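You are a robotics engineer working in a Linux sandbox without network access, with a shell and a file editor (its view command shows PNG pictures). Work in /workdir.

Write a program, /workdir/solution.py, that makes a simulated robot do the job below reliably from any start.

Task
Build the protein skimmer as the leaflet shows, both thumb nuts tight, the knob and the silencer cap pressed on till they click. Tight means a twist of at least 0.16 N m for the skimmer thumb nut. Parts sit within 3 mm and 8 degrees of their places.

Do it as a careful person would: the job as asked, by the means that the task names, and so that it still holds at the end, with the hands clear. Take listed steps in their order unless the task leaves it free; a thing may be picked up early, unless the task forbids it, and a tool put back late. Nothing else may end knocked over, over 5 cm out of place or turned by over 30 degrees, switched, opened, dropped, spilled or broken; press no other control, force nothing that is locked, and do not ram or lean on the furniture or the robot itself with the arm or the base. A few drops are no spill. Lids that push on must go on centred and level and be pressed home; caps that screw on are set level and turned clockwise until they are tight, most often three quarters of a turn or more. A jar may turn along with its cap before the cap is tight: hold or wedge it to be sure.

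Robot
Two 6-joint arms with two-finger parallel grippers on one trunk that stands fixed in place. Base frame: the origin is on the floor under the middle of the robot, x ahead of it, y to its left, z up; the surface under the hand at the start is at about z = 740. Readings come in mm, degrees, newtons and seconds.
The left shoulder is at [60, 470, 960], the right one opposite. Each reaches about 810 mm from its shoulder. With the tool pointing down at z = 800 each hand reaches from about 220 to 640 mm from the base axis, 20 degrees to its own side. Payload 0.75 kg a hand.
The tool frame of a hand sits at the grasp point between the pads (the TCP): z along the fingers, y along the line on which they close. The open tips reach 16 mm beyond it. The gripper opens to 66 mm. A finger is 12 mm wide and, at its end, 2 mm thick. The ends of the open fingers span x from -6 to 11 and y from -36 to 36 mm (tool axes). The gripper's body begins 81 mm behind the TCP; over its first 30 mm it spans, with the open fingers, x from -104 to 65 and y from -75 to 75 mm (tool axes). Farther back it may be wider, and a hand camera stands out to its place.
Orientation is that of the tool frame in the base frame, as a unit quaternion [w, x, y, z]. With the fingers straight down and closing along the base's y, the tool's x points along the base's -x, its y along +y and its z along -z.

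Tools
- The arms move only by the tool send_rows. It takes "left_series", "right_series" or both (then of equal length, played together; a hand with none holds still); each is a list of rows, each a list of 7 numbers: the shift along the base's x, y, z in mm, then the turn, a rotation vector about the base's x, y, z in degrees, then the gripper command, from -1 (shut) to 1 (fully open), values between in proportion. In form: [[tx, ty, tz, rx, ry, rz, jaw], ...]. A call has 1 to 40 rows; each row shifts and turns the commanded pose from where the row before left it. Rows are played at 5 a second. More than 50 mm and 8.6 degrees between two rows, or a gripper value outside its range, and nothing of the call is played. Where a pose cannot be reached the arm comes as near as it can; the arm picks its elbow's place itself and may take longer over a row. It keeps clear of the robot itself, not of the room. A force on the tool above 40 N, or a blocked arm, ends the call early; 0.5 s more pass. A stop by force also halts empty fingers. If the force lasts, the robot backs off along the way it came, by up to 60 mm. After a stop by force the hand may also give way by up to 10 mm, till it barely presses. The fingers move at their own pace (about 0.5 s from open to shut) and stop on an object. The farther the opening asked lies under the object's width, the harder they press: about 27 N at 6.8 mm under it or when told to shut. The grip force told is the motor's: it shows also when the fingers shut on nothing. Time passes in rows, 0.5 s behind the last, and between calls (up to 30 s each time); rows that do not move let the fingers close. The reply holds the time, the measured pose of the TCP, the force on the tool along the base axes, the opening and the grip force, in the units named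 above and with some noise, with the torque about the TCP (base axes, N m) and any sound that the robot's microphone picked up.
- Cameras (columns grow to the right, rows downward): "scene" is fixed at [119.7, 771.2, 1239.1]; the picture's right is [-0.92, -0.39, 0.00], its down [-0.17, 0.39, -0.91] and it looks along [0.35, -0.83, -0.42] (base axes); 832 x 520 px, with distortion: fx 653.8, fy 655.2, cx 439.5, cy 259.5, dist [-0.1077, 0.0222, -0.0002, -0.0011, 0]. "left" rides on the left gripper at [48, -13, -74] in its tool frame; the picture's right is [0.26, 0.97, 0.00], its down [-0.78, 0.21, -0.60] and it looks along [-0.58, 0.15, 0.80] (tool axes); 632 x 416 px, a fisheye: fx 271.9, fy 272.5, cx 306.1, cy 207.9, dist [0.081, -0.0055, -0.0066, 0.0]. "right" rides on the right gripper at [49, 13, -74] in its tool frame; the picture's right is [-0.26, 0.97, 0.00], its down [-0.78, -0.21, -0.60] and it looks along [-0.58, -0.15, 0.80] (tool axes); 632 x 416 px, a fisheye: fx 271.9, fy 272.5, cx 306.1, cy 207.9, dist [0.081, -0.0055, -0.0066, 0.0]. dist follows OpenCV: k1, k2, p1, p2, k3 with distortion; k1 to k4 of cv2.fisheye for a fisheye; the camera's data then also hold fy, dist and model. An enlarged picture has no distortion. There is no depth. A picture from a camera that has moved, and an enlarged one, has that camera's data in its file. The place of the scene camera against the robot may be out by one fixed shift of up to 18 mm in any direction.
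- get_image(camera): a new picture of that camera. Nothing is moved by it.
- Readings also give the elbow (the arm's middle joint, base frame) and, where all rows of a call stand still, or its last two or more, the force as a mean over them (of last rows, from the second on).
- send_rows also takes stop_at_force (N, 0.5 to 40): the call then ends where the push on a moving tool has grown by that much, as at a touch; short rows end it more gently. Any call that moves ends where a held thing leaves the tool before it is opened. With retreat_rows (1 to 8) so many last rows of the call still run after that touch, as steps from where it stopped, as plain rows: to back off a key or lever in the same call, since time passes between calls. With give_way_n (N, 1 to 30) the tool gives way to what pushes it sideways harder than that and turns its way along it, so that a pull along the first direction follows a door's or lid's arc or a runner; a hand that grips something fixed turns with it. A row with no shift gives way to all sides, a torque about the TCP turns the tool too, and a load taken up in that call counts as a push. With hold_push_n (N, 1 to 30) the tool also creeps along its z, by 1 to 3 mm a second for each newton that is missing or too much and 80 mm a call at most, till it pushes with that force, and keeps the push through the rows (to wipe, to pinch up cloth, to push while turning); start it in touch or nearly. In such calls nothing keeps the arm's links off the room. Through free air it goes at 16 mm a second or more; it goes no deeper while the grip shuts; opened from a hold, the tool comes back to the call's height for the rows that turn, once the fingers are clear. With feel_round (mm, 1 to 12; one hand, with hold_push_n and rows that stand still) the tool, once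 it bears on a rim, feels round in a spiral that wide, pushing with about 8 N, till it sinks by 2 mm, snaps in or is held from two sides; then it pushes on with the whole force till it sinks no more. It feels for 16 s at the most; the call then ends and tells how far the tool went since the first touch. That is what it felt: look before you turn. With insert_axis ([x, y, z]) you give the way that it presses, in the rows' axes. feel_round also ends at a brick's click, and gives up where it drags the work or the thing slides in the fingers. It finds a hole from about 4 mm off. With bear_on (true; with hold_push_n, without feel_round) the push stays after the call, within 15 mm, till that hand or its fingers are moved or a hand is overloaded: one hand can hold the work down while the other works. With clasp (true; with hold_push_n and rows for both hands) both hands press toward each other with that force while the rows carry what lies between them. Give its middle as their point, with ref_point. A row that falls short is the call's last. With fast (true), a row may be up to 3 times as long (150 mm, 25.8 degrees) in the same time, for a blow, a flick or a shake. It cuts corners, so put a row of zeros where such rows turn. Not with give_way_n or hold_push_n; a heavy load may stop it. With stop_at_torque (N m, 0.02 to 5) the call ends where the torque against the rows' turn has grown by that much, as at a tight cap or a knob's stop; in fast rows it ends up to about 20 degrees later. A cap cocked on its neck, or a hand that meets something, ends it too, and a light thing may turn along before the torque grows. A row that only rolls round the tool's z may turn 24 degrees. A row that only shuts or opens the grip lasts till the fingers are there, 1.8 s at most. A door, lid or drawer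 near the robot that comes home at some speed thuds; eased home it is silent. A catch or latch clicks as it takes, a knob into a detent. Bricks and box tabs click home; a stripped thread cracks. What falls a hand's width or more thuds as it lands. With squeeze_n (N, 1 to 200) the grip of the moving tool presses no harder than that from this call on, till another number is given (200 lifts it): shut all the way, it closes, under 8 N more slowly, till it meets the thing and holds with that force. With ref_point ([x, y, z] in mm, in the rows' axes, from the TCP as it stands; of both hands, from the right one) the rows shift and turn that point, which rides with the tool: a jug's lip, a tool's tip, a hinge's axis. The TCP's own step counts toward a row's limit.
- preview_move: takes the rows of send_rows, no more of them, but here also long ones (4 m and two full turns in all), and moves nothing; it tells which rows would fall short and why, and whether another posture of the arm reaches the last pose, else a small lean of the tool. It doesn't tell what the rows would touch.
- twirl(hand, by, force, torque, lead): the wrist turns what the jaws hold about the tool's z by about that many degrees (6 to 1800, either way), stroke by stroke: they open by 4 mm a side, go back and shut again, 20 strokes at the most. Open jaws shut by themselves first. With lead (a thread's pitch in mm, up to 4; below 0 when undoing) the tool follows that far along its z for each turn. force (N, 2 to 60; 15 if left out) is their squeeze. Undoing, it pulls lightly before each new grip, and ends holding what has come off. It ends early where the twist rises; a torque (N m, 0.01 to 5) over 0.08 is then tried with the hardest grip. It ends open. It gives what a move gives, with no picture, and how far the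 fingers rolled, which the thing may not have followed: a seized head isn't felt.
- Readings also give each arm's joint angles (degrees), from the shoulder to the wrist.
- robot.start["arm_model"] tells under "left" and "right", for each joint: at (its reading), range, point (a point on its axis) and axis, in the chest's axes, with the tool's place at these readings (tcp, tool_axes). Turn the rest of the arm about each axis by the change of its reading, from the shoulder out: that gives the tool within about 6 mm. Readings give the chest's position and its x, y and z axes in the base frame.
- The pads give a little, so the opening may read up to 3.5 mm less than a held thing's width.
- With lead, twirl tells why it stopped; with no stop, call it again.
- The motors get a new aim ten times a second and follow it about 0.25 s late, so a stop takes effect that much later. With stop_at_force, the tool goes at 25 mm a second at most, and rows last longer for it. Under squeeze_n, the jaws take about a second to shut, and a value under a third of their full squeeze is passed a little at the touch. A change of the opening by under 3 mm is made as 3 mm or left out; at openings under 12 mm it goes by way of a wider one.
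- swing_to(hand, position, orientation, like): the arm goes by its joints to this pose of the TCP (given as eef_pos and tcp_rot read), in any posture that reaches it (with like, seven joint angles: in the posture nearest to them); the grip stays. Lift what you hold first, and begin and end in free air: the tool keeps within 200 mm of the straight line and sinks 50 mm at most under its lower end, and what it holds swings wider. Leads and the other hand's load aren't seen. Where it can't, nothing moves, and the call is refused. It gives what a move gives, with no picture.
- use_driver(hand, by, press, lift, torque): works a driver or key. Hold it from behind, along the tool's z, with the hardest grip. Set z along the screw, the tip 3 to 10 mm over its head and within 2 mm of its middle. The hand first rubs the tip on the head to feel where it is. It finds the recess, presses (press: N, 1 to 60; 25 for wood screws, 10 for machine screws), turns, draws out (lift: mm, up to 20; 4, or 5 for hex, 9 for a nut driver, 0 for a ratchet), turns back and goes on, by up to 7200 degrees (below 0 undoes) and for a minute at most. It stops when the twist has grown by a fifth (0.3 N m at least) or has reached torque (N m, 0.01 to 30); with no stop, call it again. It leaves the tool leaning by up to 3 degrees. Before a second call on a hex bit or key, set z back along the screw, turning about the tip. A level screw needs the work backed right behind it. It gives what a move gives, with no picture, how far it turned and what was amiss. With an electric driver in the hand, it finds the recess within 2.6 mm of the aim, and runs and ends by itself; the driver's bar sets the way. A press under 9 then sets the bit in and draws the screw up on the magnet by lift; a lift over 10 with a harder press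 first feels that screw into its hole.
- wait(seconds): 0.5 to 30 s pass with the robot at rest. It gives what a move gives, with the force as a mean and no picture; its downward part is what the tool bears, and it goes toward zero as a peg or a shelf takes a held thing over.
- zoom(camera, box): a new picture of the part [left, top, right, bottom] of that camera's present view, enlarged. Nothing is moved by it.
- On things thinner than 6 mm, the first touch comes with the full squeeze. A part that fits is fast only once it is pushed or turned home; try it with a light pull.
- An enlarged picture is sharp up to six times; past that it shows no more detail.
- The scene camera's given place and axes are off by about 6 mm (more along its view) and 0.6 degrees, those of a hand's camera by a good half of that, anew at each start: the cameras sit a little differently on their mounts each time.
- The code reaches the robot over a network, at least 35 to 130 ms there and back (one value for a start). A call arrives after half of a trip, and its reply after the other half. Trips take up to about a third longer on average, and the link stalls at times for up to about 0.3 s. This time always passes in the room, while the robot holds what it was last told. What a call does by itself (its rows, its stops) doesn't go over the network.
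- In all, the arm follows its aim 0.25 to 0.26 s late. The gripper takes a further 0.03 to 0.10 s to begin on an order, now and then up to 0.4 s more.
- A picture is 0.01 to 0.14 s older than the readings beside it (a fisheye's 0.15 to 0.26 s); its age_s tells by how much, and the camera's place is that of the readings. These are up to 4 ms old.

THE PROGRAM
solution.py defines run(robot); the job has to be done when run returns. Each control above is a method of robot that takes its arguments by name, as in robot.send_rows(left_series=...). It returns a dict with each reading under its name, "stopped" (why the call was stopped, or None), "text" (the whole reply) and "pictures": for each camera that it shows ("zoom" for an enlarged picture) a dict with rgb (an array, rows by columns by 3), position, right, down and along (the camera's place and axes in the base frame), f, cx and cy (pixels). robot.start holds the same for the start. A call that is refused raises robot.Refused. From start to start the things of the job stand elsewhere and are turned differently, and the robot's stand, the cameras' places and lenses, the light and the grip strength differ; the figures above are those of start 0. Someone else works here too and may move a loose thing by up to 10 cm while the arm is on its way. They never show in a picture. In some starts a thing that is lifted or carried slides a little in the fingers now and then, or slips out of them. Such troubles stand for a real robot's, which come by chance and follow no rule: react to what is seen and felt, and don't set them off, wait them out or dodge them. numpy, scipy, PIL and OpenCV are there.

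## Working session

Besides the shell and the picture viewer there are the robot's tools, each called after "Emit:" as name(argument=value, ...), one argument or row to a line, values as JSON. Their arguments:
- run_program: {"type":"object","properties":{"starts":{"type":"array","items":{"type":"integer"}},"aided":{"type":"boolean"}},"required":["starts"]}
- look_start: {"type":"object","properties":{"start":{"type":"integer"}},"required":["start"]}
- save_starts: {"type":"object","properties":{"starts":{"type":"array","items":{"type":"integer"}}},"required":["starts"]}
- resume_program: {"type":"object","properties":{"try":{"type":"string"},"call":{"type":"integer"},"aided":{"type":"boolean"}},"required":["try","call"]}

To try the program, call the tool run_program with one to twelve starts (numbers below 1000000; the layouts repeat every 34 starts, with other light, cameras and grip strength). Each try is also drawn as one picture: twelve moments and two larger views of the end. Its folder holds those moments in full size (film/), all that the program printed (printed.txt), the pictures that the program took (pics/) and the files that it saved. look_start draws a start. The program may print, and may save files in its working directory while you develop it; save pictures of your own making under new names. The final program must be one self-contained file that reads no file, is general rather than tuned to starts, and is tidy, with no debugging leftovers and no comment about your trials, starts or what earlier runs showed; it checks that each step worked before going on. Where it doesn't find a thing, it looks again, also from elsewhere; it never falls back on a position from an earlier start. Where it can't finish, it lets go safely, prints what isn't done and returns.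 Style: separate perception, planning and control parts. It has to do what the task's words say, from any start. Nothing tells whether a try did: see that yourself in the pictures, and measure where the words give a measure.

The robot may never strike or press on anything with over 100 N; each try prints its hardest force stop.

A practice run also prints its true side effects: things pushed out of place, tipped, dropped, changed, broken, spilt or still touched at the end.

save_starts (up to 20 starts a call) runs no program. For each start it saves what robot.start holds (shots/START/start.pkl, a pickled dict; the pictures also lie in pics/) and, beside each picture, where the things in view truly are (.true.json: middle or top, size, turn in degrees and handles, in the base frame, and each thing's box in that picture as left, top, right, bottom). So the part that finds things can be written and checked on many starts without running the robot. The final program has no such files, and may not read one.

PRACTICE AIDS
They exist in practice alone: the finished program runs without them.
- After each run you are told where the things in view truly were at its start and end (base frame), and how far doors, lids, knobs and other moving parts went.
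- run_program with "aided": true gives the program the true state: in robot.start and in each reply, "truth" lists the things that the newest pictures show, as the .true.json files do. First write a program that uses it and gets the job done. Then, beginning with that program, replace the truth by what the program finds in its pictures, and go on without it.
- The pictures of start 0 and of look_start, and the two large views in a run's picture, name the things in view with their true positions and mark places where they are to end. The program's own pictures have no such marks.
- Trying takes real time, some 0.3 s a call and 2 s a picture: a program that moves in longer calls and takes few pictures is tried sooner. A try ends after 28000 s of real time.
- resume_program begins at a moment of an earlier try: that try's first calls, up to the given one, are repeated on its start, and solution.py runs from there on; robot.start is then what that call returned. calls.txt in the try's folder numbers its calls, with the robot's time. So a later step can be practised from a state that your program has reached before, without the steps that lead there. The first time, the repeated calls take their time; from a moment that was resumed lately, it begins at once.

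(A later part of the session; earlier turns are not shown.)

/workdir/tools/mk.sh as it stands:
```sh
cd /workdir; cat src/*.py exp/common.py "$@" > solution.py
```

```bash
cd /workdir && cat src/g_arm.py src/f_eyes.py
```

```text
# ======================================================================
# Control: one soft arm
# ======================================================================

class Trouble(Exception):
    """A step did not go as planned."""


class Stopped(Trouble):
    """The robot ended a move early."""


class Lost(Trouble):
    """A thing shows nowhere on the table."""


class Arm:
    """Moves a tool to true poses, making up for the sag and friction of the joints."""

    OPEN = 66.0
    STIFFNESS = np.array([43, 265, 227, 10.4, 37, 10.4]) * 1000
    PLAY = spreads(0.25, 0.25, 0.06, 0.1)

    def __init__(self, robot, side, estimate):
        self.robot, self.side, self.estimate = robot, side, estimate
        self.sign = 1 if side == "left" else -1
        self.origin = np.round(np.add(robot.start["chest position"], robot.start["arm_model"][side]["point"][1]))
        self.shoulder = Frame(estimate, None, pose(self.origin + 4 * EX), spreads(3, 1.5, 0.3, 0.3))
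        self.joints = Joints(estimate, self.shoulder)
        self.tool = Frame(estimate, self.joints, np.eye(4), self.PLAY)
        self.opening, self.push, self.load, self.extra_sag = self.OPEN, 0.0, 0.0, np.zeros(6)
        self.clicks, self.most_squeeze = 0, FULL_SQUEEZE
        self.take(robot.start)
        self.last_aim, self.command, self.unsettled = self.joints.read, forward(self.joints.read), False

    @property
    def T(self):
        return self.tool.T

    @property
    def angles(self):
        return self.joints.angles

    def bodies(self, q, width=OPEN, with_camera=True):
        """The solids of the hand and the links at some joint angles, with their poses; no width leaves out the fingers."""
        joints = apply(self.shoulder.T, chain(q)[0])
        hand = HAND_BODY + hand_camera(self.sign) * with_camera + ([] if width is None else fingers(width))
        links = [(ARM_LINK, pose(a, turn_onto(EZ, unit(b - a)))) for a, b in zip(joints[1:3], joints[2:4])]
        return [(hand, self.pose_at(q)), *links]

    def take(self, reply):
        """Notes the readings of a reply."""
        self.text, self.stopped = reply["text"], reply["stopped"]
        self.clicks += any(sound in (reply.get("heard") or "") for sound in ("snap", "click"))
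        self.width = reply[f"{self.side}_grip_width"]
        self.force = np.array(reply[f"{self.side}_force"])
        self.torque = np.array(reply[f"{self.side}_ft_torque"])
        q = np.radians(np.delete(reply[f"{self.side}_joint angles"], 2))
        q[[0, 3, 5]] *= -self.sign
        self.read_pose = pose(reply[f"{self.side}_eef_pos"], from_quaternion(reply[f"{self.side}_tcp_rot"]))
        self.take_pose(self.read_pose, q)

    def take_pose(self, T, q):
        """Sharpens joint angles by a read pose of the tool."""
        weights = 1 / spreads(0.07, 0.07, 0.04, 0.04)
        A = np.vstack([jacobian(q) * weights[:, None], np.eye(6) / (0.035 * DEG)])
        b = np.concatenate([twist_between(forward(q), shifted(T, -self.origin)) * weights, np.zeros(6)])
        q = q + np.linalg.lstsq(A, b, rcond=None)[0]
        self.estimate.fade(self.tool, 0.96 * math.exp(-norm(q - self.joints.read) / 0.3), self.PLAY)
        self.joints.read = q
        self.joints.correct()

    def solve(self, T, limits=True):
        """The true joint angles for a true pose of the tool, or None."""
        return inverse(inv(self.shoulder.T) @ T @ inv(self.tool.local), limits)

    def pose_at(self, q):
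        return self.shoulder.T @ forward(q) @ self.tool.local

    def azimuth(self, point):
        return math.atan2(point[1] - self.origin[1], point[0] - self.origin[0])

    def sag(self, q):
        by_load = -self.load * jacobian(q)[2] / self.STIFFNESS
        return np.radians([0, 0.17, 0.16, 1.0, 0.5, 0]) * weight_torques(q) + by_load + self.extra_sag

    def friction(self, q):
        return np.radians([0.26, 0.11 * max(weight_torques(q)[1], 4), 0.48, 0.17, 0.12, 0.18])

    def aim(self, q, coming_from):
        """What the motors must be told so that the joints come to rest at true angles."""
        return q - self.joints.offsets - self.sag(q) + self.friction(q) * np.tanh((q - coming_from) / (0.02 * DEG))

    def send(self, aims, **options):
        """Plays motor aims as rows, rounded as the robot rounds them, adding rows where aims lie too far apart."""
        rows, jaw = [], float(np.clip(2 * self.opening / self.OPEN - 1, -1, 1))
        for aim in aims:
            target = forward(aim)
            step = twist_between(self.command, target)
            for left in range(int(max(norm(step[:3]) / 49, norm(step[3:]) / (8.5 * DEG))) + 1, 0, -1):
                row = twist_between(self.command, target) / left / spreads(1, 1, 1, 1)
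                row = [*row[:3].round(1).tolist(), *row[3:].round(2).tolist()]
                self.command = nudged(self.command, row * spreads(1, 1, 1, 1))
                rows.append([*row, jaw])
        self.last_aim, self.unsettled = aims[-1], True
        for first in range(0, len(rows), 40):
            self.take(self.robot.send_rows(**{f"{self.side}_series": rows[first:first + 40]}, **options))
            if self.stopped or "out of reach" in self.text:
                why = self.stopped or f"the {self.side} arm fell short"
                self.anchor()
                raise Stopped(why)

    def anchor(self):
        """Tells the arm outright to stay where it is, so that the pose that rows count from is known."""
        self.last_aim, self.push, self.unsettled = self.aim(self.angles, self.angles), 0.0, True
        self.command = forward(self.last_aim)
        self.take(self.robot.swing_to(hand=self.side, position=(self.command[:3, 3] + self.origin).tolist(),
                                      orientation=[float(v) for v in to_quaternion(self.command[:3, :3])]))

    def follow(self, path, push=0.0, **options):
        """Goes through true joint angles, one to a row; to push down, each joint is bent as far as that force bends it."""
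        pushes = np.linspace(self.push, push, len(path) + 1)[1:]
        self.push = push
        self.send([self.aim(q, before) - force * jacobian(q)[2] / self.STIFFNESS
                   for before, q, force in zip([self.angles, *path], path, pushes)], **options)

    def swing(self, *stations):
        """Goes through joint angles by the joints, easing into the last; a heavy load goes at half the pace."""
        path, stride = [], spreads(42, 42, 7.6, 7.6) / (2 if self.load > 2 else 1)
        for a, b in zip([self.angles, *stations], stations):
            for count in range(int(np.abs(b - a).max() / (9 * DEG)) + 1, 80):
                poses = [forward(a + (b - a) * k / count) for k in range(count + 1)]
                steps = np.array([twist_between(A, B) for A, B in zip(poses, poses[1:])]) / stride
                if np.linalg.norm(steps.reshape(-1, 3), axis=1).max() < 1:
                    break
            path += [a + (b - a) * (k + 1) / count for k in range(count)]
        before = [self.angles, *path][-2]
        self.extra_sag = 0.5 * self.extra_sag
        self.follow(path[:-1] + [before + (path[-1] - before) * share for share in (0.65, 0.93, 1)])

    def straight(self, start, end, step):
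        """Joint angles along a straight line between two poses of the tool."""
        twist = twist_between(start, end)
        count = int(max(norm(twist[:3]) / step, norm(twist[3:]) / (7 * DEG))) + 1
        path = [self.solve(nudged(start, twist * (k + 1) / count), limits=False) for k in range(count)]
        if any(q is None for q in path):
            raise Trouble(f"the {self.side} arm cannot reach along its way")
        return path

    def move(self, T, step=15.0, **options):
        self.follow(self.straight(self.T, T, step), **options)

    def settle(self, T, level=0.5, height=1.0, tries=9):
        """Corrects the tool's place until the readings put it at a pose."""
        for count in range(tries):
            miss = twist_between(self.T, T)
            if max(norm(miss[:2]) / level, abs(miss[2]) / height) < 1 + 0.12 * count:
                return
            if count == 1 and norm(miss[:3]) > 2.5:
                self.anchor()
                log('  anchored', miss / U6)  #D
            self.move(T)
            if count > 1 and min(norm(miss[:3]), norm(twist_between(self.T, T)[:3])) > 5:
                self.relax()
                raise Trouble(f"the {self.side} hand met something")
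            error = np.clip(self.angles - self.solve(T, limits=False), -DEG, DEG)
            self.extra_sag = 0.95 * self.extra_sag + (0.2 + 0.25 * np.abs(error) / DEG) * error

    def grip(self, opening, **options):
        """Opens or shuts the fingers while the arm stays; a soft part that gives way may end the first calls early."""
        self.opening = opening
        for _ in range(3):
            with contextlib.suppress(Stopped):
                return self.send([self.last_aim], **options)
        return self.send([self.last_aim], **options)

    def squeeze(self, force):
        """Shuts the fingers with at most some force."""
        self.grip(0, **({} if force == self.most_squeeze else {"squeeze_n": force}))
        self.most_squeeze = force

    def relax(self):
        """Takes the strain out of the joints where they are."""
        self.follow([self.angles] * 2)


# ======================================================================
# Perception: cameras
# ======================================================================

def camera_pose(data):
    U, _, V = np.linalg.svd(np.array([data["right"], data["down"], data["along"]]).T)
    return pose(data["position"], U @ V)


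class Camera:
    """The fisheye camera on a hand."""

    SHARPEST_BOX = 100

    def __init__(self, robot, estimate, arm):
        self.robot, self.name, self.arm = robot, arm.side, arm
        self.lens = robot.start["pictures"][arm.side]
        self.size = np.array(self.lens["rgb"].shape[1::-1])
        self.frame = Frame(estimate, arm.tool, inv(arm.read_pose) @ camera_pose(self.lens), spreads(2.8, 2.8, 0.35, 0.35))
        on_table = self.pixels(lattice(range(260, 640, 15), range(-450, 451, 15), [TABLE_Z])).astype(int)
        columns, rows = on_table[np.all((on_table >= 0) & (on_table < self.size), axis=1)].T
        colours = self.lens["rgb"][rows, columns]
        self.table = commonest(colours[colours[:, 1] > 0.6 * np.percentile(colours[:, 1], 70)])

    def pixels(self, points):
        """Where points of the room lie in the camera's own, distorted picture."""
        seen, lens = apply(inv(self.frame.T), points), self.lens
        out = np.minimum(np.arctan2(np.linalg.norm(seen[:, :2], axis=1), seen[:, 2])[:, None], 1.3)
        out = out * (1 + lens["dist"][0] * out ** 2 + lens["dist"][1] * out ** 4)
        return unit(seen[:, :2]) * out * lens["f"] + [lens["cx"], lens["cy"]]

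    def take(self, points, margin=6):
        """An enlarged picture round some points of the room; None if they are out of view."""
        pixels = self.pixels(points)
        low, high = np.maximum(pixels.min(0) - margin, 0), np.minimum(pixels.max(0) + margin, self.size)
        if np.any(high - low < 2 * margin):
            return None
        lacking = np.maximum(self.SHARPEST_BOX - (high - low), 0) / 2
        low, high = np.maximum(low - lacking, 0), np.minimum(high + lacking, self.size)
        data = self.robot.zoom(camera=self.name, box=[int(v) for v in (*low, *high)])["pictures"]["zoom"]
        picture = Picture(data, self.table)
        if picture.table_share > 0.3:
            self.table = picture.table
        return picture


class Thing:
    """A part of the kit, or a stand that parts lie on."""

    def __init__(self, name, kind, estimate):
        self.name, self.kind, self.solids = name, kind, SHAPES[kind]
        self.corners = bounds(self.solids)
        self.height = self.corners[:, 2].max()
        self.round = all(isinstance(solid, Lathe) for solid in self.solids)
        self.glassy = any(solid.material == GLASS for solid in self.solids)
        self.radius = self.corners[:, 0].max()
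        self.steady = self.height < 8 * self.radius
        self.frame = Frame(estimate, None, np.eye(4), spreads())
        self.located, self.secured, self.goal = False, False, None
        self.tilts = (0,)
        self.pushes, self.retries = 0, 0

    @property
    def T(self):
        return self.frame.T

    def standing_spread(self, level, T=None):
        """How far off the pose of a thing that rests on the table may be."""
        like_all_round = self.round and abs((self.T if T is None else T)[2, 2]) > 0.99
        return spreads(level, 0.1, 0.03, 0 if like_all_round else 0.7 * level)


class World:
    """The arms, the cameras and the things, and how pictures correct what is known of them."""

    def __init__(self, robot):
        self.estimate = estimate = Estimate()
        self.arms = [Arm(robot, side, estimate) for side in ("left", "right")]
        self.eyes = {arm: Camera(robot, estimate, arm) for arm in self.arms}
        self.things = {name: Thing(name, name, estimate) for name in SHAPES if name != "thumb nut"}
        self.things.update({name: Thing(name, "thumb nut", estimate) for name in ("first nut", "second nut")})
        self.table = table_top(lattice((250, 750), (-500, 500)))

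    def other(self, arm):
        return self.arms[arm is self.arms[0]]

    def located(self):
        lost = [thing.frame for thing in self.things.values() if not thing.located]
        return [thing for thing in self.things.values() if thing.located and not any(map(thing.frame.hangs_on, lost))]

    def holder(self, thing):
        return next((arm for arm in self.arms if thing.frame.parent is arm.tool), None)

    def held_by(self, arm):
        return [thing for thing in self.located() if self.holder(thing) is arm]

    def marks(self, part, host):
        """The things of the skimmer against which a part is measured."""
        base, plate = self.things["base"], self.things["cone plate"]
        return list(dict.fromkeys([plate if plate.frame.parent is base.frame and plate is not part else base, host]))

    def clicks(self):
        return sum(arm.clicks for arm in self.arms)

    def inland(self, points):
        """How far points lie inside the table's edge."""
        sides = self.table[0].planes[np.abs(self.table[0].planes[:, 2]) < 0.5]
        return -(points[:, :2] @ sides[:, :2].T + sides[:, 3]).max(1)

    def thing_under(self, point, radius):
        """A thing on the table that reaches into a circle round a point, or None."""
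        return next((thing for thing in self.located() if thing.frame.parent is None
                     and np.linalg.norm((apply(thing.T, cloud(thing.kind)) - point)[:, :2], axis=1).min() < radius), None)

    def jostle(self, thing, amount):
        """A thing may have shifted within its play, and so may all that it stands on."""
        for each in self.located():
            if each is not thing and not thing.frame.hangs_on(each.frame):
                continue
            if each.frame.parent:
                play = spreads(0.1, 0.1, 0.1, 0 if each.round else 0.1)
                self.estimate.loosen(each.frame, play * (amount if each is thing else 0.5))
            else:
                self.estimate.loosen(each.frame, each.standing_spread(0.3 * amount) * [1, 1, 0, 0, 0, 1], pose(each.T[:3, 3]))

    def lose(self, thing):
        """All that is known of a thing is that it lies somewhere near where it was, and may have fallen over."""
        below = resting(thing.kind, 0, thing.T[:2, 3], yaw_of(thing.T))
        self.estimate.put(thing.frame, None, below, thing.standing_spread(30, below))
        thing.located = thing.secured = False
        thing.tilts = (0, *FALLEN_TILTS.get(thing.kind, ()))
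        for arm in self.arms:
            arm.load = sum(GRIPS[held.kind].weight for held in self.held_by(arm))

    def slipped(self, arm, thing, amount):
        """A held thing may have slid or swung between the pads."""
        self.estimate.loosen(thing.frame, amount * np.array([1, 0.2, 1, 0.4 * DEG, 2 * DEG, 0.7 * DEG]), arm.T @ pose(PADS))

    def in_view(self, camera, picture, but):
        """What may hide a thing or show behind it: solids, their pose in the camera's axes, and whether that is fixed."""
        back = inv(camera.frame.T)
        placed = [(thing.solids, thing.T, not thing.frame.hangs_on(but)) for thing in self.located() if thing.frame is not but]
        for arm in self.arms:
            bodies = arm.bodies(arm.angles, None if arm.tool is but else arm.width, arm is not camera.arm)
            placed += [(solids, T, True) for solids, T in bodies]
        shown = [(self.table, back, True)]
        for solids, T, fixed in placed:
            corners = apply(back @ T, bounds(solids))
            pixels = picture.project(corners)
            if np.any(corners[:, 2] > 0) and np.all((pixels.max(0) > 0) & (pixels.min(0) < picture.size)):
                shown.append((solids, back @ T, fixed))
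        return shown

    def fit(self, camera, picture, solids, frame):
        guess, covariance = self.estimate.expected(frame, camera.frame)
        return Fit(picture, solids, guess, covariance, self.in_view(camera, picture, frame)).run()

    def accept(self, camera, fit, frame):
        """Takes a fit into the estimate, allowing for the faults of the shapes."""
        doubt = np.diag(spreads(0.06, 0.06, 0.04, 0.04) ** 2)
        doubt[:3, :3] += np.outer(fit.T[:3, 3], fit.T[:3, 3]) * 0.007 ** 2
        soften = np.linalg.inv(np.eye(6) + fit.information @ doubt)
        pull = fit.pull - fit.information @ twist_between(fit.guess, fit.T)
        self.estimate.observe(frame, camera.frame, fit.T, soften @ fit.information, soften @ pull)

    def picture(self, camera, points):
        if any(arm.unsettled for arm in self.arms):
            reply = camera.robot.wait(seconds=0.5)
            for arm in self.arms:
                arm.take(reply)
                arm.unsettled = False
        return camera.take(points)

    def look(self, camera, *things, around=None, least=0.3):
        """Measures things in one new picture; gives those that were seen well."""
        if around is None:
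            around = np.vstack([apply(thing.T, thing.corners) for thing in things])
        picture, seen = self.picture(camera, around), []
        for thing in things if picture is not None else ():
            fit = self.fit(camera, picture, thing.solids, thing.frame)
            if fit.quality > least and fit.count > 30:
                self.accept(camera, fit, thing.frame)
                seen.append(thing)
        return seen

    def measure(self, cameras, part, host, point):
        """Measures a part against the skimmer, from the working hand and from aside."""
        base, marks = self.things["base"], self.marks(part, host)
        around = np.vstack([apply(part.T, part.corners), point + lattice((-32, 32), (-32, 32), (-22, 5))])
        seen = []
        for watcher in cameras[1:]:
            seen += self.look(watcher, base) if base in marks else []
            seen += self.look(watcher, *(thing for thing in marks if thing is not base), part, around=around)
        seen += self.look(cameras[0], *marks, part, around=around)
        if not set(marks) & set(seen):
            raise Trouble(f"the {host.name} is not seen where it should be")
        if part not in seen:
            raise Trouble(f"the {part.name} is not seen where it should be")

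    def fit_fingers(self, arm):
        picture = self.picture(self.eyes[arm], apply(arm.T, [[4, -46, 16], [4, 46, 16], [-10, 0, -10]]))
        return self.fit(self.eyes[arm], picture, fingers(arm.width), arm.tool)
```

```bash
cd /workdir && cat exp/survey.py; cat /tmp/rb.py; cat tools/lib.py | head -120; cat runs/052_start173/printed.txt; tail -30 runs/052_start177/printed.txt; sed -n 940,1010p runs/052_start177/calls.txt | cut -c1-220
```

```text
def main(r):
    import resource
    w=World(r); J=Job(w)
    try:
        J.scout.calibrate(); J.scout.survey(); checkpoint(w,'surveyed'); log('TABLE',w.table[0].corners[::2,:2].round().tolist())
        log('ALL DONE', resource.getrusage(resource.RUSAGE_SELF).ru_maxrss//1024,'MB')
    except Trouble as t: log('GAVE UP',t)
import sys; sys.path.insert(0,'/workdir/tools')
from lib import *
import lib,io
os.chdir('/tmp'); new=View.plain
fm0=Scout.find_missing
class Done(Exception): pass
def fm(s,views):
    for name in FINDING_ORDER:
        t=s.world.things[name]
        if t.located: continue
        if t.glassy:
            for tag in 'old','new':
                for v in views:
                    v.__dict__.pop('plain',None)
                    if tag=='old': v.plain=1
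                DBG['f']=f=io.StringIO(); t.located=False; Chart(s.world,views).find(t)
                print(RUN[-12:].ljust(12),name[:4],tag,' '.join('%s(%s)'%(l.split(name)[1].split()[0],','.join('%.0f'%float(x) for x in l.split('[')[1].split()[:2])) for l in f.getvalue().splitlines() if 'guess' in l),flush=True)
        else: Chart(s.world,views).find(t)
    if os.environ.get('P'): sheet([(v.picture.rgb*(0.4+0.6*v.plain[...,None])).astype(np.uint8) for v in views],4,300)
    raise Done
Scout.find_missing=fm
for RUN in sys.argv[1:]:
    DBG['f']=io.StringIO()
    try:
        r=Replay(RUN); w=World(r); J=Job(w); J.scout.calibrate(); J.scout.survey()
    except Done: pass
    except Exception as e: print(RUN,'ERR',repr(e)[:80])
import sys,glob,os
sys.path.insert(0,'/workdir/tools')
for _f in sorted(glob.glob('/workdir/src/*.py'))+['/workdir/exp/common.py']:
    exec(compile(open(_f).read(),_f,'exec'))
from plot import panel,grid
def load(run): return pickle.load(open(f'/workdir/runs/{run}/log.pkl','rb'))
def rgb(d): return dict(d,rgb=cv2.imdecode(d['rgb'],1)) if d['rgb'].ndim<3 else d
def sheet(ims,cols,size=None,out='/tmp/m.png'):
    w=size or max(i.shape[1] for i in ims)
    ims=[cv2.resize(i,(w,int(i.shape[0]*w/i.shape[1])),interpolation=cv2.INTER_AREA) for i in ims]
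    h=max(i.shape[0] for i in ims)
    grid([np.pad(i,((0,h-i.shape[0]),(0,0),(0,0))) for i in ims],cols,out)

class Replay:
    Refused=RuntimeError
    def __init__(s,run): s.L=load(run); s.start=s.L[0]['rep']; s.k=0
    def __getattr__(s,name):
        def f(**kw):
            s.k+=1; e=s.L[s.k]; assert e['call']==name,(s.k,name,e['call']); return dict(e['rep'],pictures={c:rgb(p) for c,p in e['rep']['pictures'].items()})
        return f
def views(run,name,lo=0,hi=1e9):
    L={e['n']:e for e in load(run)}; V=[]
    for v in pickle.load(open(f'/workdir/runs/{run}/fits.pkl','rb')):
        if v['name']==name and lo<=v['n']<=hi:
            v['pic']=Picture(rgb(L[v['n']]['rep']['pictures']['zoom']),v['table']); v['others']=[(SHAPES[s] if isinstance(s,str) else [Block(m,c) for m,c in s],T,True) for s,T in v['others']]; V.append(v)
    return V
Giving up: not found: body tube
Not done: large seal, pump, bubble plate, body tube, cone plate, first nut, second nut, air pipe, outlet pipe, silencer, knob, foam, silencer cap, neck tube, small seal, collection cup, cup lid
Giving up: the silencer cap could not be put in its place
Not done: silencer cap, neck tube, small seal, collection cup, cup lid
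940 1321.0 s zoom
941 1325.5 s send_rows
942 1326.6 s wait
943 1326.6 s zoom
944 1328.0 s send_rows
945 1329.1 s send_rows
946 1329.9 s send_rows
947 1331.4 s send_rows
948 1332.7 s send_rows
949 1333.8 s wait
950 1333.8 s zoom
951 1338.0 s send_rows
952 1339.2 s send_rows
953 1340.3 s wait
954 1340.3 s zoom
955 1340.8 s zoom
956 1342.2 s send_rows
957 1343.0 s send_rows
958 1343.8 s swing_to
959 1344.5 s send_rows
960 1345.8 s send_rows
961 1347.0 s send_rows
962 1348.0 s wait
963 1348.1 s zoom
964 1348.5 s zoom
965 1349.8 s send_rows
966 1350.9 s wait
967 1351.0 s zoom
968 1351.5 s zoom
969 1352.5 s send_rows
970 1353.4 s send_rows
971 1354.8 s send_rows
972 1355.8 s wait
973 1355.9 s zoom
974 1356.3 s zoom
975 1357.9 s send_rows
976 1359.1 s send_rows
977 1360.2 s send_rows
978 1361.4 s send_rows
979 1362.6 s send_rows
980 1363.5 s send_rows
981 1365.1 s send_rows
982 1366.2 s wait
983 1366.2 s zoom
984 1366.7 s zoom
985 1370.8 s send_rows
986 1373.8 s send_rows
987 1376.7 s send_rows
988 1377.8 s send_rows
989 1378.9 s wait
990 1378.9 s zoom
991 1379.4 s zoom
992 1380.5 s send_rows
993 1381.3 s send_rows
994 1382.0 s send_rows
995 1383.2 s send_rows
996 1384.3 s send_rows
997 1385.5 s send_rows
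998 1386.9 s send_rows
999 1388.4 s send_rows
1000 1389.8 s send_rows
1001 1391.2 s send_rows
1002 1392.5 s send_rows
1003 1393.5 s send_rows
1004 1394.6 s send_rows
1005 1395.7 s wait
1006 1395.8 s zoom
1007 1396.3 s zoom
1008 1398.1 s send_rows
1009 1399.3 s send_rows
1010 1400.7 s send_rows
```

```bash
cd /workdir && cat src/c_parts.py | sed -n 1,170p
```

```text
# ======================================================================
# The robot's hand and the parts of the kit, in mm; a part's origin is the middle of its underside
# ======================================================================

TABLE_Z = 740.0
PLATFORM_X, PLATFORM_Z = 195.0, 845.0

PADS = np.array([3.55, 0.0, 13.6])
FULL_SQUEEZE = 200
HAND_BODY = [box(FINGER, *span, outlined=False) for span in (
    ((-21, 22), (-75, 75), (-104, -76)), ((-35, 35), (-45, 45), (-104, -91)), ((-35, 35), (-35, 35), (-215, -104)),
    ((-113, -35), (-24, 24), (-140, -98)))]
ARM_LINK = [rod(FINGER, 36, -25, 325, outlined=False)]


def table_top(corners):
    return [Block(TABLE, [(x, y, z) for x, y in corners for z in (TABLE_Z - 30, TABLE_Z)])]


@functools.lru_cache
def hand_camera(sign):
    return [box(FINGER, (22, 48), (-sign * 5, -sign * 22), (-94, -85), False),
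            box(FINGER, (43, 68), (-sign * 1, -sign * 28), (-99, -70), False)]


@functools.lru_cache(maxsize=64)
def fingers(width):
    """The two fingers at an opening, in the tool's axes."""
    blade = (((-1.45, 8.55), (0.05, 1.7), 15.6), ((-19.3, 18.15), (4.95, 24.1), -34))
    bulge = (((-19, 18), (5, 24), -33), ((-23, 28), (5.5, 28), -43), ((-27, 31), (5.5, 29), -52),
             ((-27, 28), (5.5, 29), -60))
    root = (((-20, 22), (4, 29), -60), ((-20, 22), (4, 29), -76))
    return [Block(FINGER, [(x, side * (width / 2 + y), z) for xs, ys, z in piece for x in xs for y in ys], piece is blade)
            for side in (1, -1) for piece in (blade, bulge, root)]


def tube(material, inner, outer, bottom, top):
    return Lathe(material, [(inner, bottom), (outer, bottom), (outer, top), (inner, top)])


def seal(inner, outer, c):
    return Lathe(BLACK, [(inner + c, 0), (outer - c, 0), (outer, c), (outer, 5 - c), (outer - c, 5), (inner + c, 5),
                         (inner, 5 - c), (inner, c)])


SHAPES = {
    "base": [
        Block(WHITE, [(sx * (89.8 - d), sy * (59.8 - d), z) for sx in (1, -1) for sy in (1, -1)
                      for d, z in ((1.9, 0), (0, 1.9), (0, 10.4), (1.6, 12))]),
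        *[rod(WHITE, 6, 12, 127, (x, -10)) for x in (-66, 66)],
        *[Lathe(STEEL, [(0, 127), (3, 127), (3, 143), (1.9, 144), (0, 144)], (x, -10)) for x in (-66, 66)],
        Lathe(WHITE, [(20.75, 12), (25.2, 12), (25.2, 21.5), (23.7, 23), (22.25, 23), (20.75, 21.5)], (0, -10)),
        Lathe(BLUE, [(5.45, 12), (10.25, 12), (10.25, 26), (8.25, 26), (5.45, 23)], (-46, 36)),
        Lathe(RED, [(8.55, 12), (13.3, 12), (13.3, 26), (11.4, 26), (8.55, 23)], (46, 36))],
    "seal board": [box(WOOD, (-97, 72), (-35.5, 35.5), (0, 8)), box(WOOD, (-76.5, -4.5), (-8, 8), (8, 17)),
                   box(WOOD, (15, 66.5), (-6, 6), (8, 17))],
    "pipe stand": [box(WOOD, (-51, 117.5), (-34.5, 34.5), (0, 8)), box(WOOD, (-46, 47), (-22, 22), (8, 40))],
    "pump": [Lathe(BLACK, [(0, 0), (19, 0), (20, 1), (20, 37), (16.4, 40), (5.95, 40), (5.95, 54.5), (4.5, 56), (0, 56)])],
    "large seal": [seal(25.87, 29.13, 0.65)],
    "bubble plate": [Lathe(RED, [(6.5, 0), (23.55, 0), (23.55, 10.5), (22.55, 11.5), (6.5, 11.5)])],
    "body tube": [tube(GLASS, 25.85, 29, 0, 110)],
    "cone plate": [
        box(RED, (-79.9, 79.9), (-35.8, 61.9), (0.1, 7.9)),
        Lathe(WHITE, [(11, 8), (29, 8), (18, 30.5), (18, 50), (15.55, 50), (14.4, 48.8), (14.4, 36), (11, 36)]),
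        *[rod(RED, radius, 7, 7.92, at) for radius, at in ((3.75, (66, 0)), (3.75, (-66, 0)), (5.8, (-46, 46)),
                                                           (8.8, (46, 46)))]],
    "thumb nut": [Lathe(WHITE, [(3.4, 0), (8, 0), (8, 6), (12.55, 6), (12.55, 16), (11.5, 17), (3.4, 17)])],
    "air pipe": [Lathe(BLUE, [(2.75, 0), (4, 0), (5, 1), (5, 144), (4, 145), (2.75, 145)])],
    "outlet pipe": [Lathe(WHITE, [(5.5, 0), (7, 0), (8, 1), (8, 149), (7, 150), (5.5, 150)])],
    "silencer": [Lathe(BLUE, [(5.4, 0), (8.9, 0), (8.9, 9.7), (15, 14.2), (15, 16), (18.5, 19.3), (18.5, 27), (15, 27),
                              (15, 35.6), (11.9, 35.6), (11.9, 16), (0, 16), (0, 12), (5.4, 12)])],
    "knob": [Lathe(BLACK, [(8.3, 0), (14.25, 0), (14.25, 11.3), (13.85, 11.8), (13.85, 15.6), (11.8, 17.7), (0, 17.7),
                           (0, 12), (8.3, 12)])],
    "foam": [Lathe(YELLOW, [(0, 0), (9.8, 0), (11.2, 1.4), (11.2, 30.5), (9.7, 32), (0, 32)])],
    "silencer cap": [Lathe(WHITE, [(15.4, 0), (18.5, 0), (18.5, 24), (16.5, 26), (0, 26), (0, 22), (15.4, 22)])],
    "neck tube": [tube(GLASS, 11.15, 14, 0, 63.6)],
    "small seal": [seal(14.55, 19.05, 0.8)],
    "collection cup": [tube(RED, 14.65, 29.05, 0, 3), tube(GLASS, 26, 29.05, 3, 59.7), tube(GLASS, 14.65, 17.3, 3, 21.7)],
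    "cup lid": [Lathe(RED, [(0, 0), (23.2, 0), (25.2, 2), (25.2, 6), (30, 6), (30, 9), (29, 10), (0, 10)]),
                Lathe(WHITE, [(0, 10), (9, 10), (9, 24), (7, 26), (0, 26)])],
}

RIDERS = {"seal board": {"large seal": (-40, 0, 17), "small seal": (40, 0, 17)},
          "pipe stand": {"outlet pipe": (-25, 0, 8), "air pipe": (25, 0, 8)}}


@functools.lru_cache
def cloud(kind):
    return surface(SHAPES[kind], 5.0)


FALLEN_TILTS = {"pump": (90,), "body tube": (90,), "neck tube": (90,), "air pipe": (90,), "outlet pipe": (90,), "foam": (90,),
                "thumb nut": (90, 180), "knob": (90, 180), "silencer": (64, 180), "silencer cap": (90, 180),
                "collection cup": (90, 180)}


def resting(kind, tilt, spot=(0, 0), yaw=0.0):
    """The pose of a part that rests on the table, tilted by some degrees toward a yaw."""
    R = rot_z(yaw) @ rot_y(tilt * DEG)
    return pose([*spot, TABLE_Z - (cloud(kind) @ R[2]).min() * (tilt > 0)], R)


class Grip(NamedTuple):
    """Where the pads take a part: across its middle, or across its wall at a radius."""
    height: float
    width: float
    wall: float = 0.0
    lift: float = 25.0
    force: float = FULL_SQUEEZE
    centre: tuple = (0, 0)
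    ledge: tuple = ()
    weight: float = 0.0


GRIPS = {
    "base": Grip(17, 50.3, centre=(0, -10), weight=4.2), "large seal": Grip(4.3, 3.1, wall=27.6, ledge=(52, 5)),
    "pump": Grip(30, 40), "bubble plate": Grip(7, 47.1), "body tube": Grip(99, 58),
    "cone plate": Grip(41, 36, weight=1.3), "thumb nut": Grip(10, 25.1),
    "air pipe": Grip(136, 10, lift=52), "outlet pipe": Grip(140, 16, lift=52), "silencer": Grip(24, 37, lift=40),
    "knob": Grip(10, 28.3), "foam": Grip(26, 22.4, force=12), "silencer cap": Grip(17, 37), "neck tube": Grip(54, 28),
    "small seal": Grip(4.3, 4.4, wall=16.8, ledge=(31.4, 5)), "collection cup": Grip(50, 58.1),
    "cup lid": Grip(19, 18, ledge=(40, 10)),
}


class Finish(NamedTuple):
    """How deep and how near the middle a part lies once it has entered, the least and most force that push it home,
    and the depth from which it stays by itself."""
    depth: float
    leeway: float
    forces: tuple = ()
    hold: float = 2.0


FINISHES = {"set": Finish(2.2, 5, (5, 15)), "press": Finish(2.2, 5, (30, 35)), "click": Finish(0.4, 1.9, (30, 35)),
            "slip on": Finish(0.8, 1.5, (20, 30), 0.3), "screw": Finish(0.4, 1.9)}


class Step(NamedTuple):
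    """A part goes to a seat in its host's axes; the gates are the heights above the seat at which it must enter."""
    part: str
    host: str
    seat: tuple
    gates: tuple
    finish: str = "set"
    loose_host: bool = False


LEAFLET = [
    Step("large seal", "base", (0, -10, 12), (11,), "slip on"),
    Step("pump", "base", (0, -10, 12), (11,)),
    Step("bubble plate", "pump", (0, 0, 40), (16,)),
    Step("body tube", "base", (0, -10, 17), (47, 6)),
    Step("cone plate", "base", (0, -10, 127), (17,)),
    Step("first nut", "base", (-66, -10, 135), (9,), "screw"),
    Step("second nut", "base", (66, -10, 135), (9,), "screw"),
    Step("air pipe", "base", (-46, 36, 12), (123, 14), "press"),
    Step("outlet pipe", "base", (46, 36, 12), (123, 14), "press"),
    Step("silencer", "air pipe", (0, 0, 133), (12,)),
    Step("knob", "outlet pipe", (0, 0, 138), (12,), "click"),
    Step("foam", "silencer", (0, 0, 16), (19.6,)),
    Step("silencer cap", "silencer", (0, 0, 27), (21, 8.6), "click"),
    Step("neck tube", "cone plate", (0, 0, 36), (14,)),
    Step("small seal", "neck tube", (0, 0, 14), (49.6,), "slip on", loose_host=True),
    Step("collection cup", "neck tube", (0, 0, 19), (44.6,)),
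    Step("cup lid", "collection cup", (0, 0, 53.2), (6.5,), "press"),
]
STUDS = [step.seat for step in LEAFLET if step.finish == "screw"]
```

```bash
cd /workdir && ls runs/052_start177 runs/052_start177/film; ls runs/052_start177/pics | wc -l; ls runs | grep -v start; cat tools/zs.py; cat exp/common.py
```

```text
runs/052_start177:
calls.txt
film
film.png
pics
printed.txt
solution.py

runs/052_start177/film:
00_0s.png
01_48s.png
02_82s.png
03_159s.png
04_252s.png
05_396s.png
06_562s.png
07_783s.png
08_980s.png
09_1208s.png
10_1410s.png
11_1647s.png
612
"""zs.py RUN t0 t1 [cols size every]: sheet of the zoom pictures of a (clean) run between two robot times"""
from lib import *
d='/workdir/runs/'+sys.argv[1]
z=[l.split() for l in open(d+'/calls.txt') if 'zoom' in l]
fs=sorted(glob.glob(d+'/pics/*_zoom.png'),key=lambda s:int(s.split('/')[-1].split('_')[0]))
a=[int(v) for v in sys.argv[2:]]+[6,300,1][len(sys.argv)-4:]; ims=[]
for c,f in zip(z,fs):
    if a[0]<=float(c[1])<=a[1]:
        im=cv2.imread(f); cv2.putText(im,'%s %ds'%(c[0],float(c[1])),(5,40),0,1.3,(0,255,0),3); ims.append(im)
print(len(ims)); sheet(ims[::a[4]],a[2],a[3])

from types import SimpleNamespace
import pickle, time, os, traceback
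np.set_printoptions(precision=2, suppress=True, linewidth=200)
U6=spreads(1,1,1,1)
DBG=dict(n=0,t=0,f=None,keep=True)
def log(*a):
    if DBG['f'] is None: DBG['f']=open('dbg.txt','w')
    print('%d %.0f|'%(DBG['n'],DBG['t']),*a,file=DBG['f'],flush=True)
class Rec:
    def __init__(s, robot):
        s.r=robot; s.start=robot.start; s.Refused=robot.Refused; s.log=[]; s.n=0; s.tag=None
        s.log.append(dict(n=0,call='start',kw={},rep=dict(robot.start),tag=None))
    def __getattr__(s,name):
        if name.startswith('__'): raise AttributeError(name)
        f=getattr(s.r,name)
        def g(**kw):
            s.n+=1
            r=f(**kw); DBG['n']=s.n; DBG['t']=r.get('time',DBG['t']); rep=dict(r)
            rep['pictures']={c:{k:(v if k!='rgb' else cv2.imencode('.jpg',v,[1,95,7,0x111111])[1]) for k,v in p.items()} for c,p in r.get('pictures',{}).items()}
            odd=[l for l in r['text'].split('\n') if not l.startswith(('time','left_','right_','chest','truth','Picture','picture','stops so far')) and 'joints allow' not in l]
            if odd and name!='zoom': log('   TEXT',name,' / '.join(odd)[:500])
            s.log.append(dict(n=s.n,call=name,kw=kw,rep=rep,tag=s.tag)); return r
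        return g
    def save(s): pickle.dump(s.log,open('log.pkl','wb')); pickle.dump(FITS,open('fits.pkl','wb'))
def draw(pic,solids,T,others=(),im=None,text=None,up=1):
    if im is None: im=cv2.resize(np.ascontiguousarray(pic.rgb[...,::-1]),None,fx=up,fy=up,interpolation=cv2.INTER_CUBIC)
    o=Outline(pic,solids,T,list(others),1.0,700)
    for p,c in zip(pic.project(apply(T,o.points)),o.contour):
        cv2.circle(im,tuple(int(v) for v in np.round(((p+.5)*up-.5)*16)),14,(255,0,255) if c else (0,255,255),-1,16,4)
    if text: cv2.putText(im,text,(5,22),0,.7,(0,255,0),2)
    return im
FITS=[]
def watch():
    os.makedirs('fits',exist_ok=True); plain=World.fit
    def fit(w,camera,picture,solids,frame):
        f=plain(w,camera,picture,solids,frame); name=([t.name for t in w.things.values() if t.frame is frame]+['fingers'])[0]
        d=both_parts(camera.frame.T[:3,:3])@twist_between(f.guess,f.T)/U6
        log('   fit',camera.name,name,'q%.2f n%d'%(f.quality,f.count),d.round(1))
        K={id(v):k for k,v in SHAPES.items()}
        FITS.append(dict(n=DBG['n'],cam=camera.name,name=name,T=f.T,G=f.guess,cov=f.covariance,C=camera.frame.T,q=f.quality,table=picture.table,others=[(K.get(id(s)) or [(b.material,b.corners) for b in s],T) for s,T,_ in f.others if s is not ARM_LINK]))
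        picture.im=draw(picture,solids,f.T,[o[:2] for o in f.others],getattr(picture,'im',None)); picture.k=getattr(picture,'k',0)+1
        cv2.putText(picture.im,'%d %s %.2f'%(DBG['n'],name,f.quality),(5,24*picture.k),0,.8,(0,255,0),2)
        cv2.imwrite('fits/%04d.jpg'%DBG['n'],picture.im); return f
    World.fit=fit; follow=Arm.follow
    def fol(a,path,**k):
        before=[a.angles,*path][-2]; follow(a,path,**k); a.robot.log[-1].update(side=a.side,want=path[-1]-a.joints.offsets,d=path[-1]-before,aim=a.last_aim,got=a.joints.read,rows=len(path))
    Arm.follow=fol
real_run=run
def run(robot):
    rec=Rec(robot); watch()
    try: main(rec)
    except BaseException: log(traceback.format_exc()); raise SystemExit(1)
    finally: rec.save()
NAMES={'skimmer base':'base','skimmer pump':'pump','air silencer':'silencer','silencer foam':'foam','skimmer thumb nut':'first nut','skimmer thumb nut2':'second nut'}
def truth(r):
    d={}
    for t in r['truth']:
        n=t['name']
        while n in d: n+='2'
        d[n]=t
    return d
def cheat(w,start):
    tr={NAMES.get(n,n):t for n,t in truth(start).items()}; T={}
    for n,t in tr.items(): T[n]=pose([*t['centre'][:2],t['foot_top_z'][0]],rot_z(t['yaw']*DEG))
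    T['cone plate']=T['cone plate']@pose([0,-13,0]); T['seal board']=T['large seal']@pose([40,0,-17]); T['pipe stand']=T['outlet pipe']@pose([25,0,-8])
    if abs(T['base'][0,3]-405)<3: T['knob']=pose([521,-364,740]); T['silencer cap']=pose([387,-469.5,740])
    w.table=table_top(lattice((215 if 'knob' in T else 253,800),(-560,560)))
    for n in T:
        t=w.things[n]; t.located=True; w.estimate.put(t.frame,None,T[n],spreads(1 if n=='base' else 2,.1,.02,0 if t.round else 1))
def checkpoint(w,name):
    F=w.estimate.frames; r=w.arms[0].robot
    pickle.dump(dict(start=r.start,P=w.estimate.P,frames=[(None if f.parent is None else F.index(f.parent),f.local) for f in F],table=w.table[0].corners[::2,:2],loc={n:(t.located,t.secured,F.index(t.frame)) for n,t in w.things.items()},
      arms=[(a.joints.read,a.joints.offsets,a.opening,a.extra_sag,a.last_aim,a.command) for a in w.arms],tables=[c.table for c in w.eyes.values()],n=r.n),open('ck_%d.pkl'%r.n,'wb')); log('CHECKPOINT',name)
def restore(r,run,n):
    d=pickle.load(open(f'/workdir/runs/{run}/ck_{n}.pkl','rb')); old(d); now=r.start; r.start=d['start']; w=World(r); F=w.estimate.frames; w.estimate.P=d['P']; w.table=table_top(d['table']) if 'table' in d else table_top(lattice((d['edge'],760),(-680,680))); r.n=DBG['n']=d['n']
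    for f,(p,l) in zip(F,d['frames']): f.parent=None if p is None else F[p]; f.local=l
    for n,t in w.things.items(): t.located,t.secured,k=d['loc'][n]; t.frame=F[k]
    for a,v in zip(w.arms,d['arms']):
        a.joints.read,a.joints.offsets,a.opening,a.extra_sag,a.last_aim,a.command=v
        if now: a.take(now)
    for c,t in zip(w.eyes.values(),d['tables']): c.table=t
    return w
def old(d):
    if 'edge' in d:
        del d['frames'][6]; d['frames']=[(p if p is None or p<6 else p-1,l) for p,l in d['frames']]; k=np.r_[0:36,42:len(d['P'])]; d['P']=d['P'][np.ix_(k,k)]; del d['tables'][0]
        d['loc']={n:(v,False,8+i) for i,(n,v) in enumerate(d['loc'].items())}
```

```bash
cd /workdir && sh tools/mk.sh exp/survey.py && echo built
```

```text
built
```

Emit:
run_program(
  starts=[173,71,105],
  aided=true,
)

```text
start 173: the program ran to its end; ended at 186 s after 143 calls; force stops 0; side effects: none; picture: runs/053_start173/film.png
truly, at the start (base frame, mm): skimmer base middle [405.0, 3.0, 812.0], turned -170.0 degrees; large seal middle [278.0, 281.0, 759.0], turned -80.0 degrees; skimmer pump middle [330.0, -129.0, 768.0], turned -18.0 degrees; bubble plate middle [416.0, 174.0, 746.0], turned 84.0 degrees; body tube middle [558.0, 72.0, 795.0], turned 22.0 degrees; cone plate middle [585.0, 306.0, 765.0], turned 169.0 degrees; outlet pipe middle [556.0, -178.0, 823.0], turned -96.0 degrees; air pipe middle [550.0, -228.0, 820.0], turned -96.0 degrees; air silencer middle [461.0, -208.0, 758.0], turned 146.0 degrees; silencer foam middle [487.0, -105.0, 756.0], turned 20.0 degrees; neck tube middle [632.0, -297.0, 772.0], turned -82.0 degrees; small seal middle [292.0, 203.0, 759.0], turned -80.0 degrees; collection cup middle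 [392.0, -288.0, 770.0], turned -70.0 degrees; cup lid middle [301.0, -297.0, 753.0], turned -97.0 degrees; skimmer thumb nut middle [474.0, 114.0, 748.0], turned 1.0 degrees; skimmer thumb nut middle [408.0, -137.0, 748.0], turned -145.0 degrees
truly, at the end (base frame, mm): skimmer base middle [405.0, 3.0, 812.0], turned -170.0 degrees; large seal middle [278.0, 281.0, 759.0], turned -80.0 degrees; skimmer pump middle [330.0, -129.0, 768.0], turned -18.0 degrees; bubble plate middle [416.0, 174.0, 746.0], turned 84.0 degrees; body tube middle [558.0, 72.0, 795.0], turned 22.0 degrees; cone plate middle [585.0, 306.0, 765.0], turned 169.0 degrees; outlet pipe middle [556.0, -178.0, 823.0], turned -96.0 degrees; air pipe middle [550.0, -228.0, 820.0], turned -96.0 degrees; air silencer middle [461.0, -208.0, 758.0], turned 146.0 degrees; silencer foam middle [487.0, -105.0, 756.0], turned 20.0 degrees; neck tube middle [632.0, -297.0, 772.0], turned -82.0 degrees; small seal middle [292.0, 203.0, 759.0], turned -80.0 degrees; collection cup middle [392.0, -288.0, 770.0], turned -70.0 degrees; cup lid middle [301.0, -297.0, 753.0], turned -97.0 degrees; skimmer thumb nut middle [474.0, 114.0, 748.0], turned 1.0 degrees; skimmer thumb nut middle [408.0, -137.0, 748.0], turned -145.0 degrees

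start 71: the program ran to its end; ended at 107 s after 85 calls; force stops 0; side effects: none; picture: runs/053_start71/film.png
truly, at the start (base frame, mm): skimmer base middle [405.0, 3.0, 812.0], turned -170.0 degrees; large seal middle [278.0, 281.0, 759.0], turned -80.0 degrees; skimmer pump middle [330.0, -128.0, 768.0], turned -18.0 degrees; bubble plate middle [416.0, 174.0, 746.0], turned 84.0 degrees; body tube middle [558.0, 72.0, 795.0], turned 22.0 degrees; cone plate middle [585.0, 306.0, 765.0], turned 169.0 degrees; outlet pipe middle [556.0, -178.0, 823.0], turned -96.0 degrees; air pipe middle [550.0, -228.0, 820.0], turned -96.0 degrees; air silencer middle [461.0, -208.0, 758.0], turned 146.0 degrees; silencer foam middle [487.0, -105.0, 756.0], turned 20.0 degrees; neck tube middle [632.0, -297.0, 772.0], turned -82.0 degrees; small seal middle [292.0, 203.0, 759.0], turned -80.0 degrees; collection cup middle [392.0, -288.0, 770.0], turned -70.0 degrees; cup lid middle [301.0, -297.0, 753.0], turned -97.0 degrees; skimmer thumb nut middle [474.0, 114.0, 748.0], turned 1.0 degrees; skimmer thumb nut middle [408.0, -136.0, 748.0], turned -145.0 degrees
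truly, at the end (base frame, mm): skimmer base middle [405.0, 3.0, 812.0], turned -170.0 degrees; large seal middle [278.0, 281.0, 759.0], turned -80.0 degrees; skimmer pump middle [330.0, -128.0, 768.0], turned -18.0 degrees; bubble plate middle [416.0, 174.0, 746.0], turned 84.0 degrees; body tube middle [558.0, 72.0, 795.0], turned 22.0 degrees; cone plate middle [585.0, 306.0, 765.0], turned 169.0 degrees; outlet pipe middle [556.0, -178.0, 823.0], turned -96.0 degrees; air pipe middle [550.0, -228.0, 820.0], turned -96.0 degrees; air silencer middle [461.0, -208.0, 758.0], turned 146.0 degrees; silencer foam middle [487.0, -105.0, 756.0], turned 20.0 degrees; neck tube middle [632.0, -297.0, 772.0], turned -82.0 degrees; small seal middle [292.0, 203.0, 759.0], turned -80.0 degrees; collection cup middle [392.0, -288.0, 770.0], turned -70.0 degrees; cup lid middle [301.0, -297.0, 753.0], turned -97.0 degrees; skimmer thumb nut middle [474.0, 114.0, 748.0], turned 1.0 degrees; skimmer thumb nut middle [408.0, -136.0, 748.0], turned -145.0 degrees

start 105: the program ran to its end; ended at 121 s after 91 calls; force stops 0; side effects: none; picture: runs/053_start105/film.png
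truly, at the start (base frame, mm): skimmer base middle [405.0, 3.0, 812.0], turned -170.0 degrees; large seal middle [278.0, 281.0, 759.0], turned -80.0 degrees; skimmer pump middle [330.0, -128.0, 768.0], turned -18.0 degrees; bubble plate middle [416.0, 174.0, 746.0], turned 84.0 degrees; body tube middle [558.0, 72.0, 795.0], turned 22.0 degrees; cone plate middle [585.0, 306.0, 765.0], turned 169.0 degrees; outlet pipe middle [556.0, -178.0, 823.0], turned -96.0 degrees; air pipe middle [550.0, -228.0, 820.0], turned -96.0 degrees; air silencer middle [461.0, -208.0, 758.0], turned 146.0 degrees; silencer foam middle [487.0, -105.0, 756.0], turned 20.0 degrees; neck tube middle [632.0, -297.0, 772.0], turned -82.0 degrees; small seal middle [292.0, 203.0, 759.0], turned -80.0 degrees; collection cup middle [392.0, -288.0, 770.0], turned -70.0 degrees; cup lid middle [301.0, -297.0, 753.0], turned -97.0 degrees; skimmer thumb nut middle [474.0, 114.0, 748.0], turned 1.0 degrees; skimmer thumb nut middle [408.0, -136.0, 748.0], turned -145.0 degrees
truly, at the end (base frame, mm): skimmer base middle [405.0, 3.0, 812.0], turned -170.0 degrees; large seal middle [278.0, 281.0, 759.0], turned -80.0 degrees; skimmer pump middle [330.0, -128.0, 768.0], turned -18.0 degrees; bubble plate middle [416.0, 174.0, 746.0], turned 84.0 degrees; body tube middle [558.0, 72.0, 795.0], turned 22.0 degrees; cone plate middle [585.0, 306.0, 765.0], turned 169.0 degrees; outlet pipe middle [556.0, -178.0, 823.0], turned -96.0 degrees; air pipe middle [550.0, -228.0, 820.0], turned -96.0 degrees; air silencer middle [461.0, -208.0, 758.0], turned 146.0 degrees; silencer foam middle [487.0, -105.0, 756.0], turned 20.0 degrees; neck tube middle [632.0, -297.0, 772.0], turned -82.0 degrees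; small seal middle [292.0, 203.0, 759.0], turned -80.0 degrees; collection cup middle [392.0, -288.0, 770.0], turned -70.0 degrees; cup lid middle [301.0, -297.0, 753.0], turned -97.0 degrees; skimmer thumb nut middle [474.0, 114.0, 748.0], turned 1.0 degrees; skimmer thumb nut middle [408.0, -136.0, 748.0], turned -145.0 degrees
```

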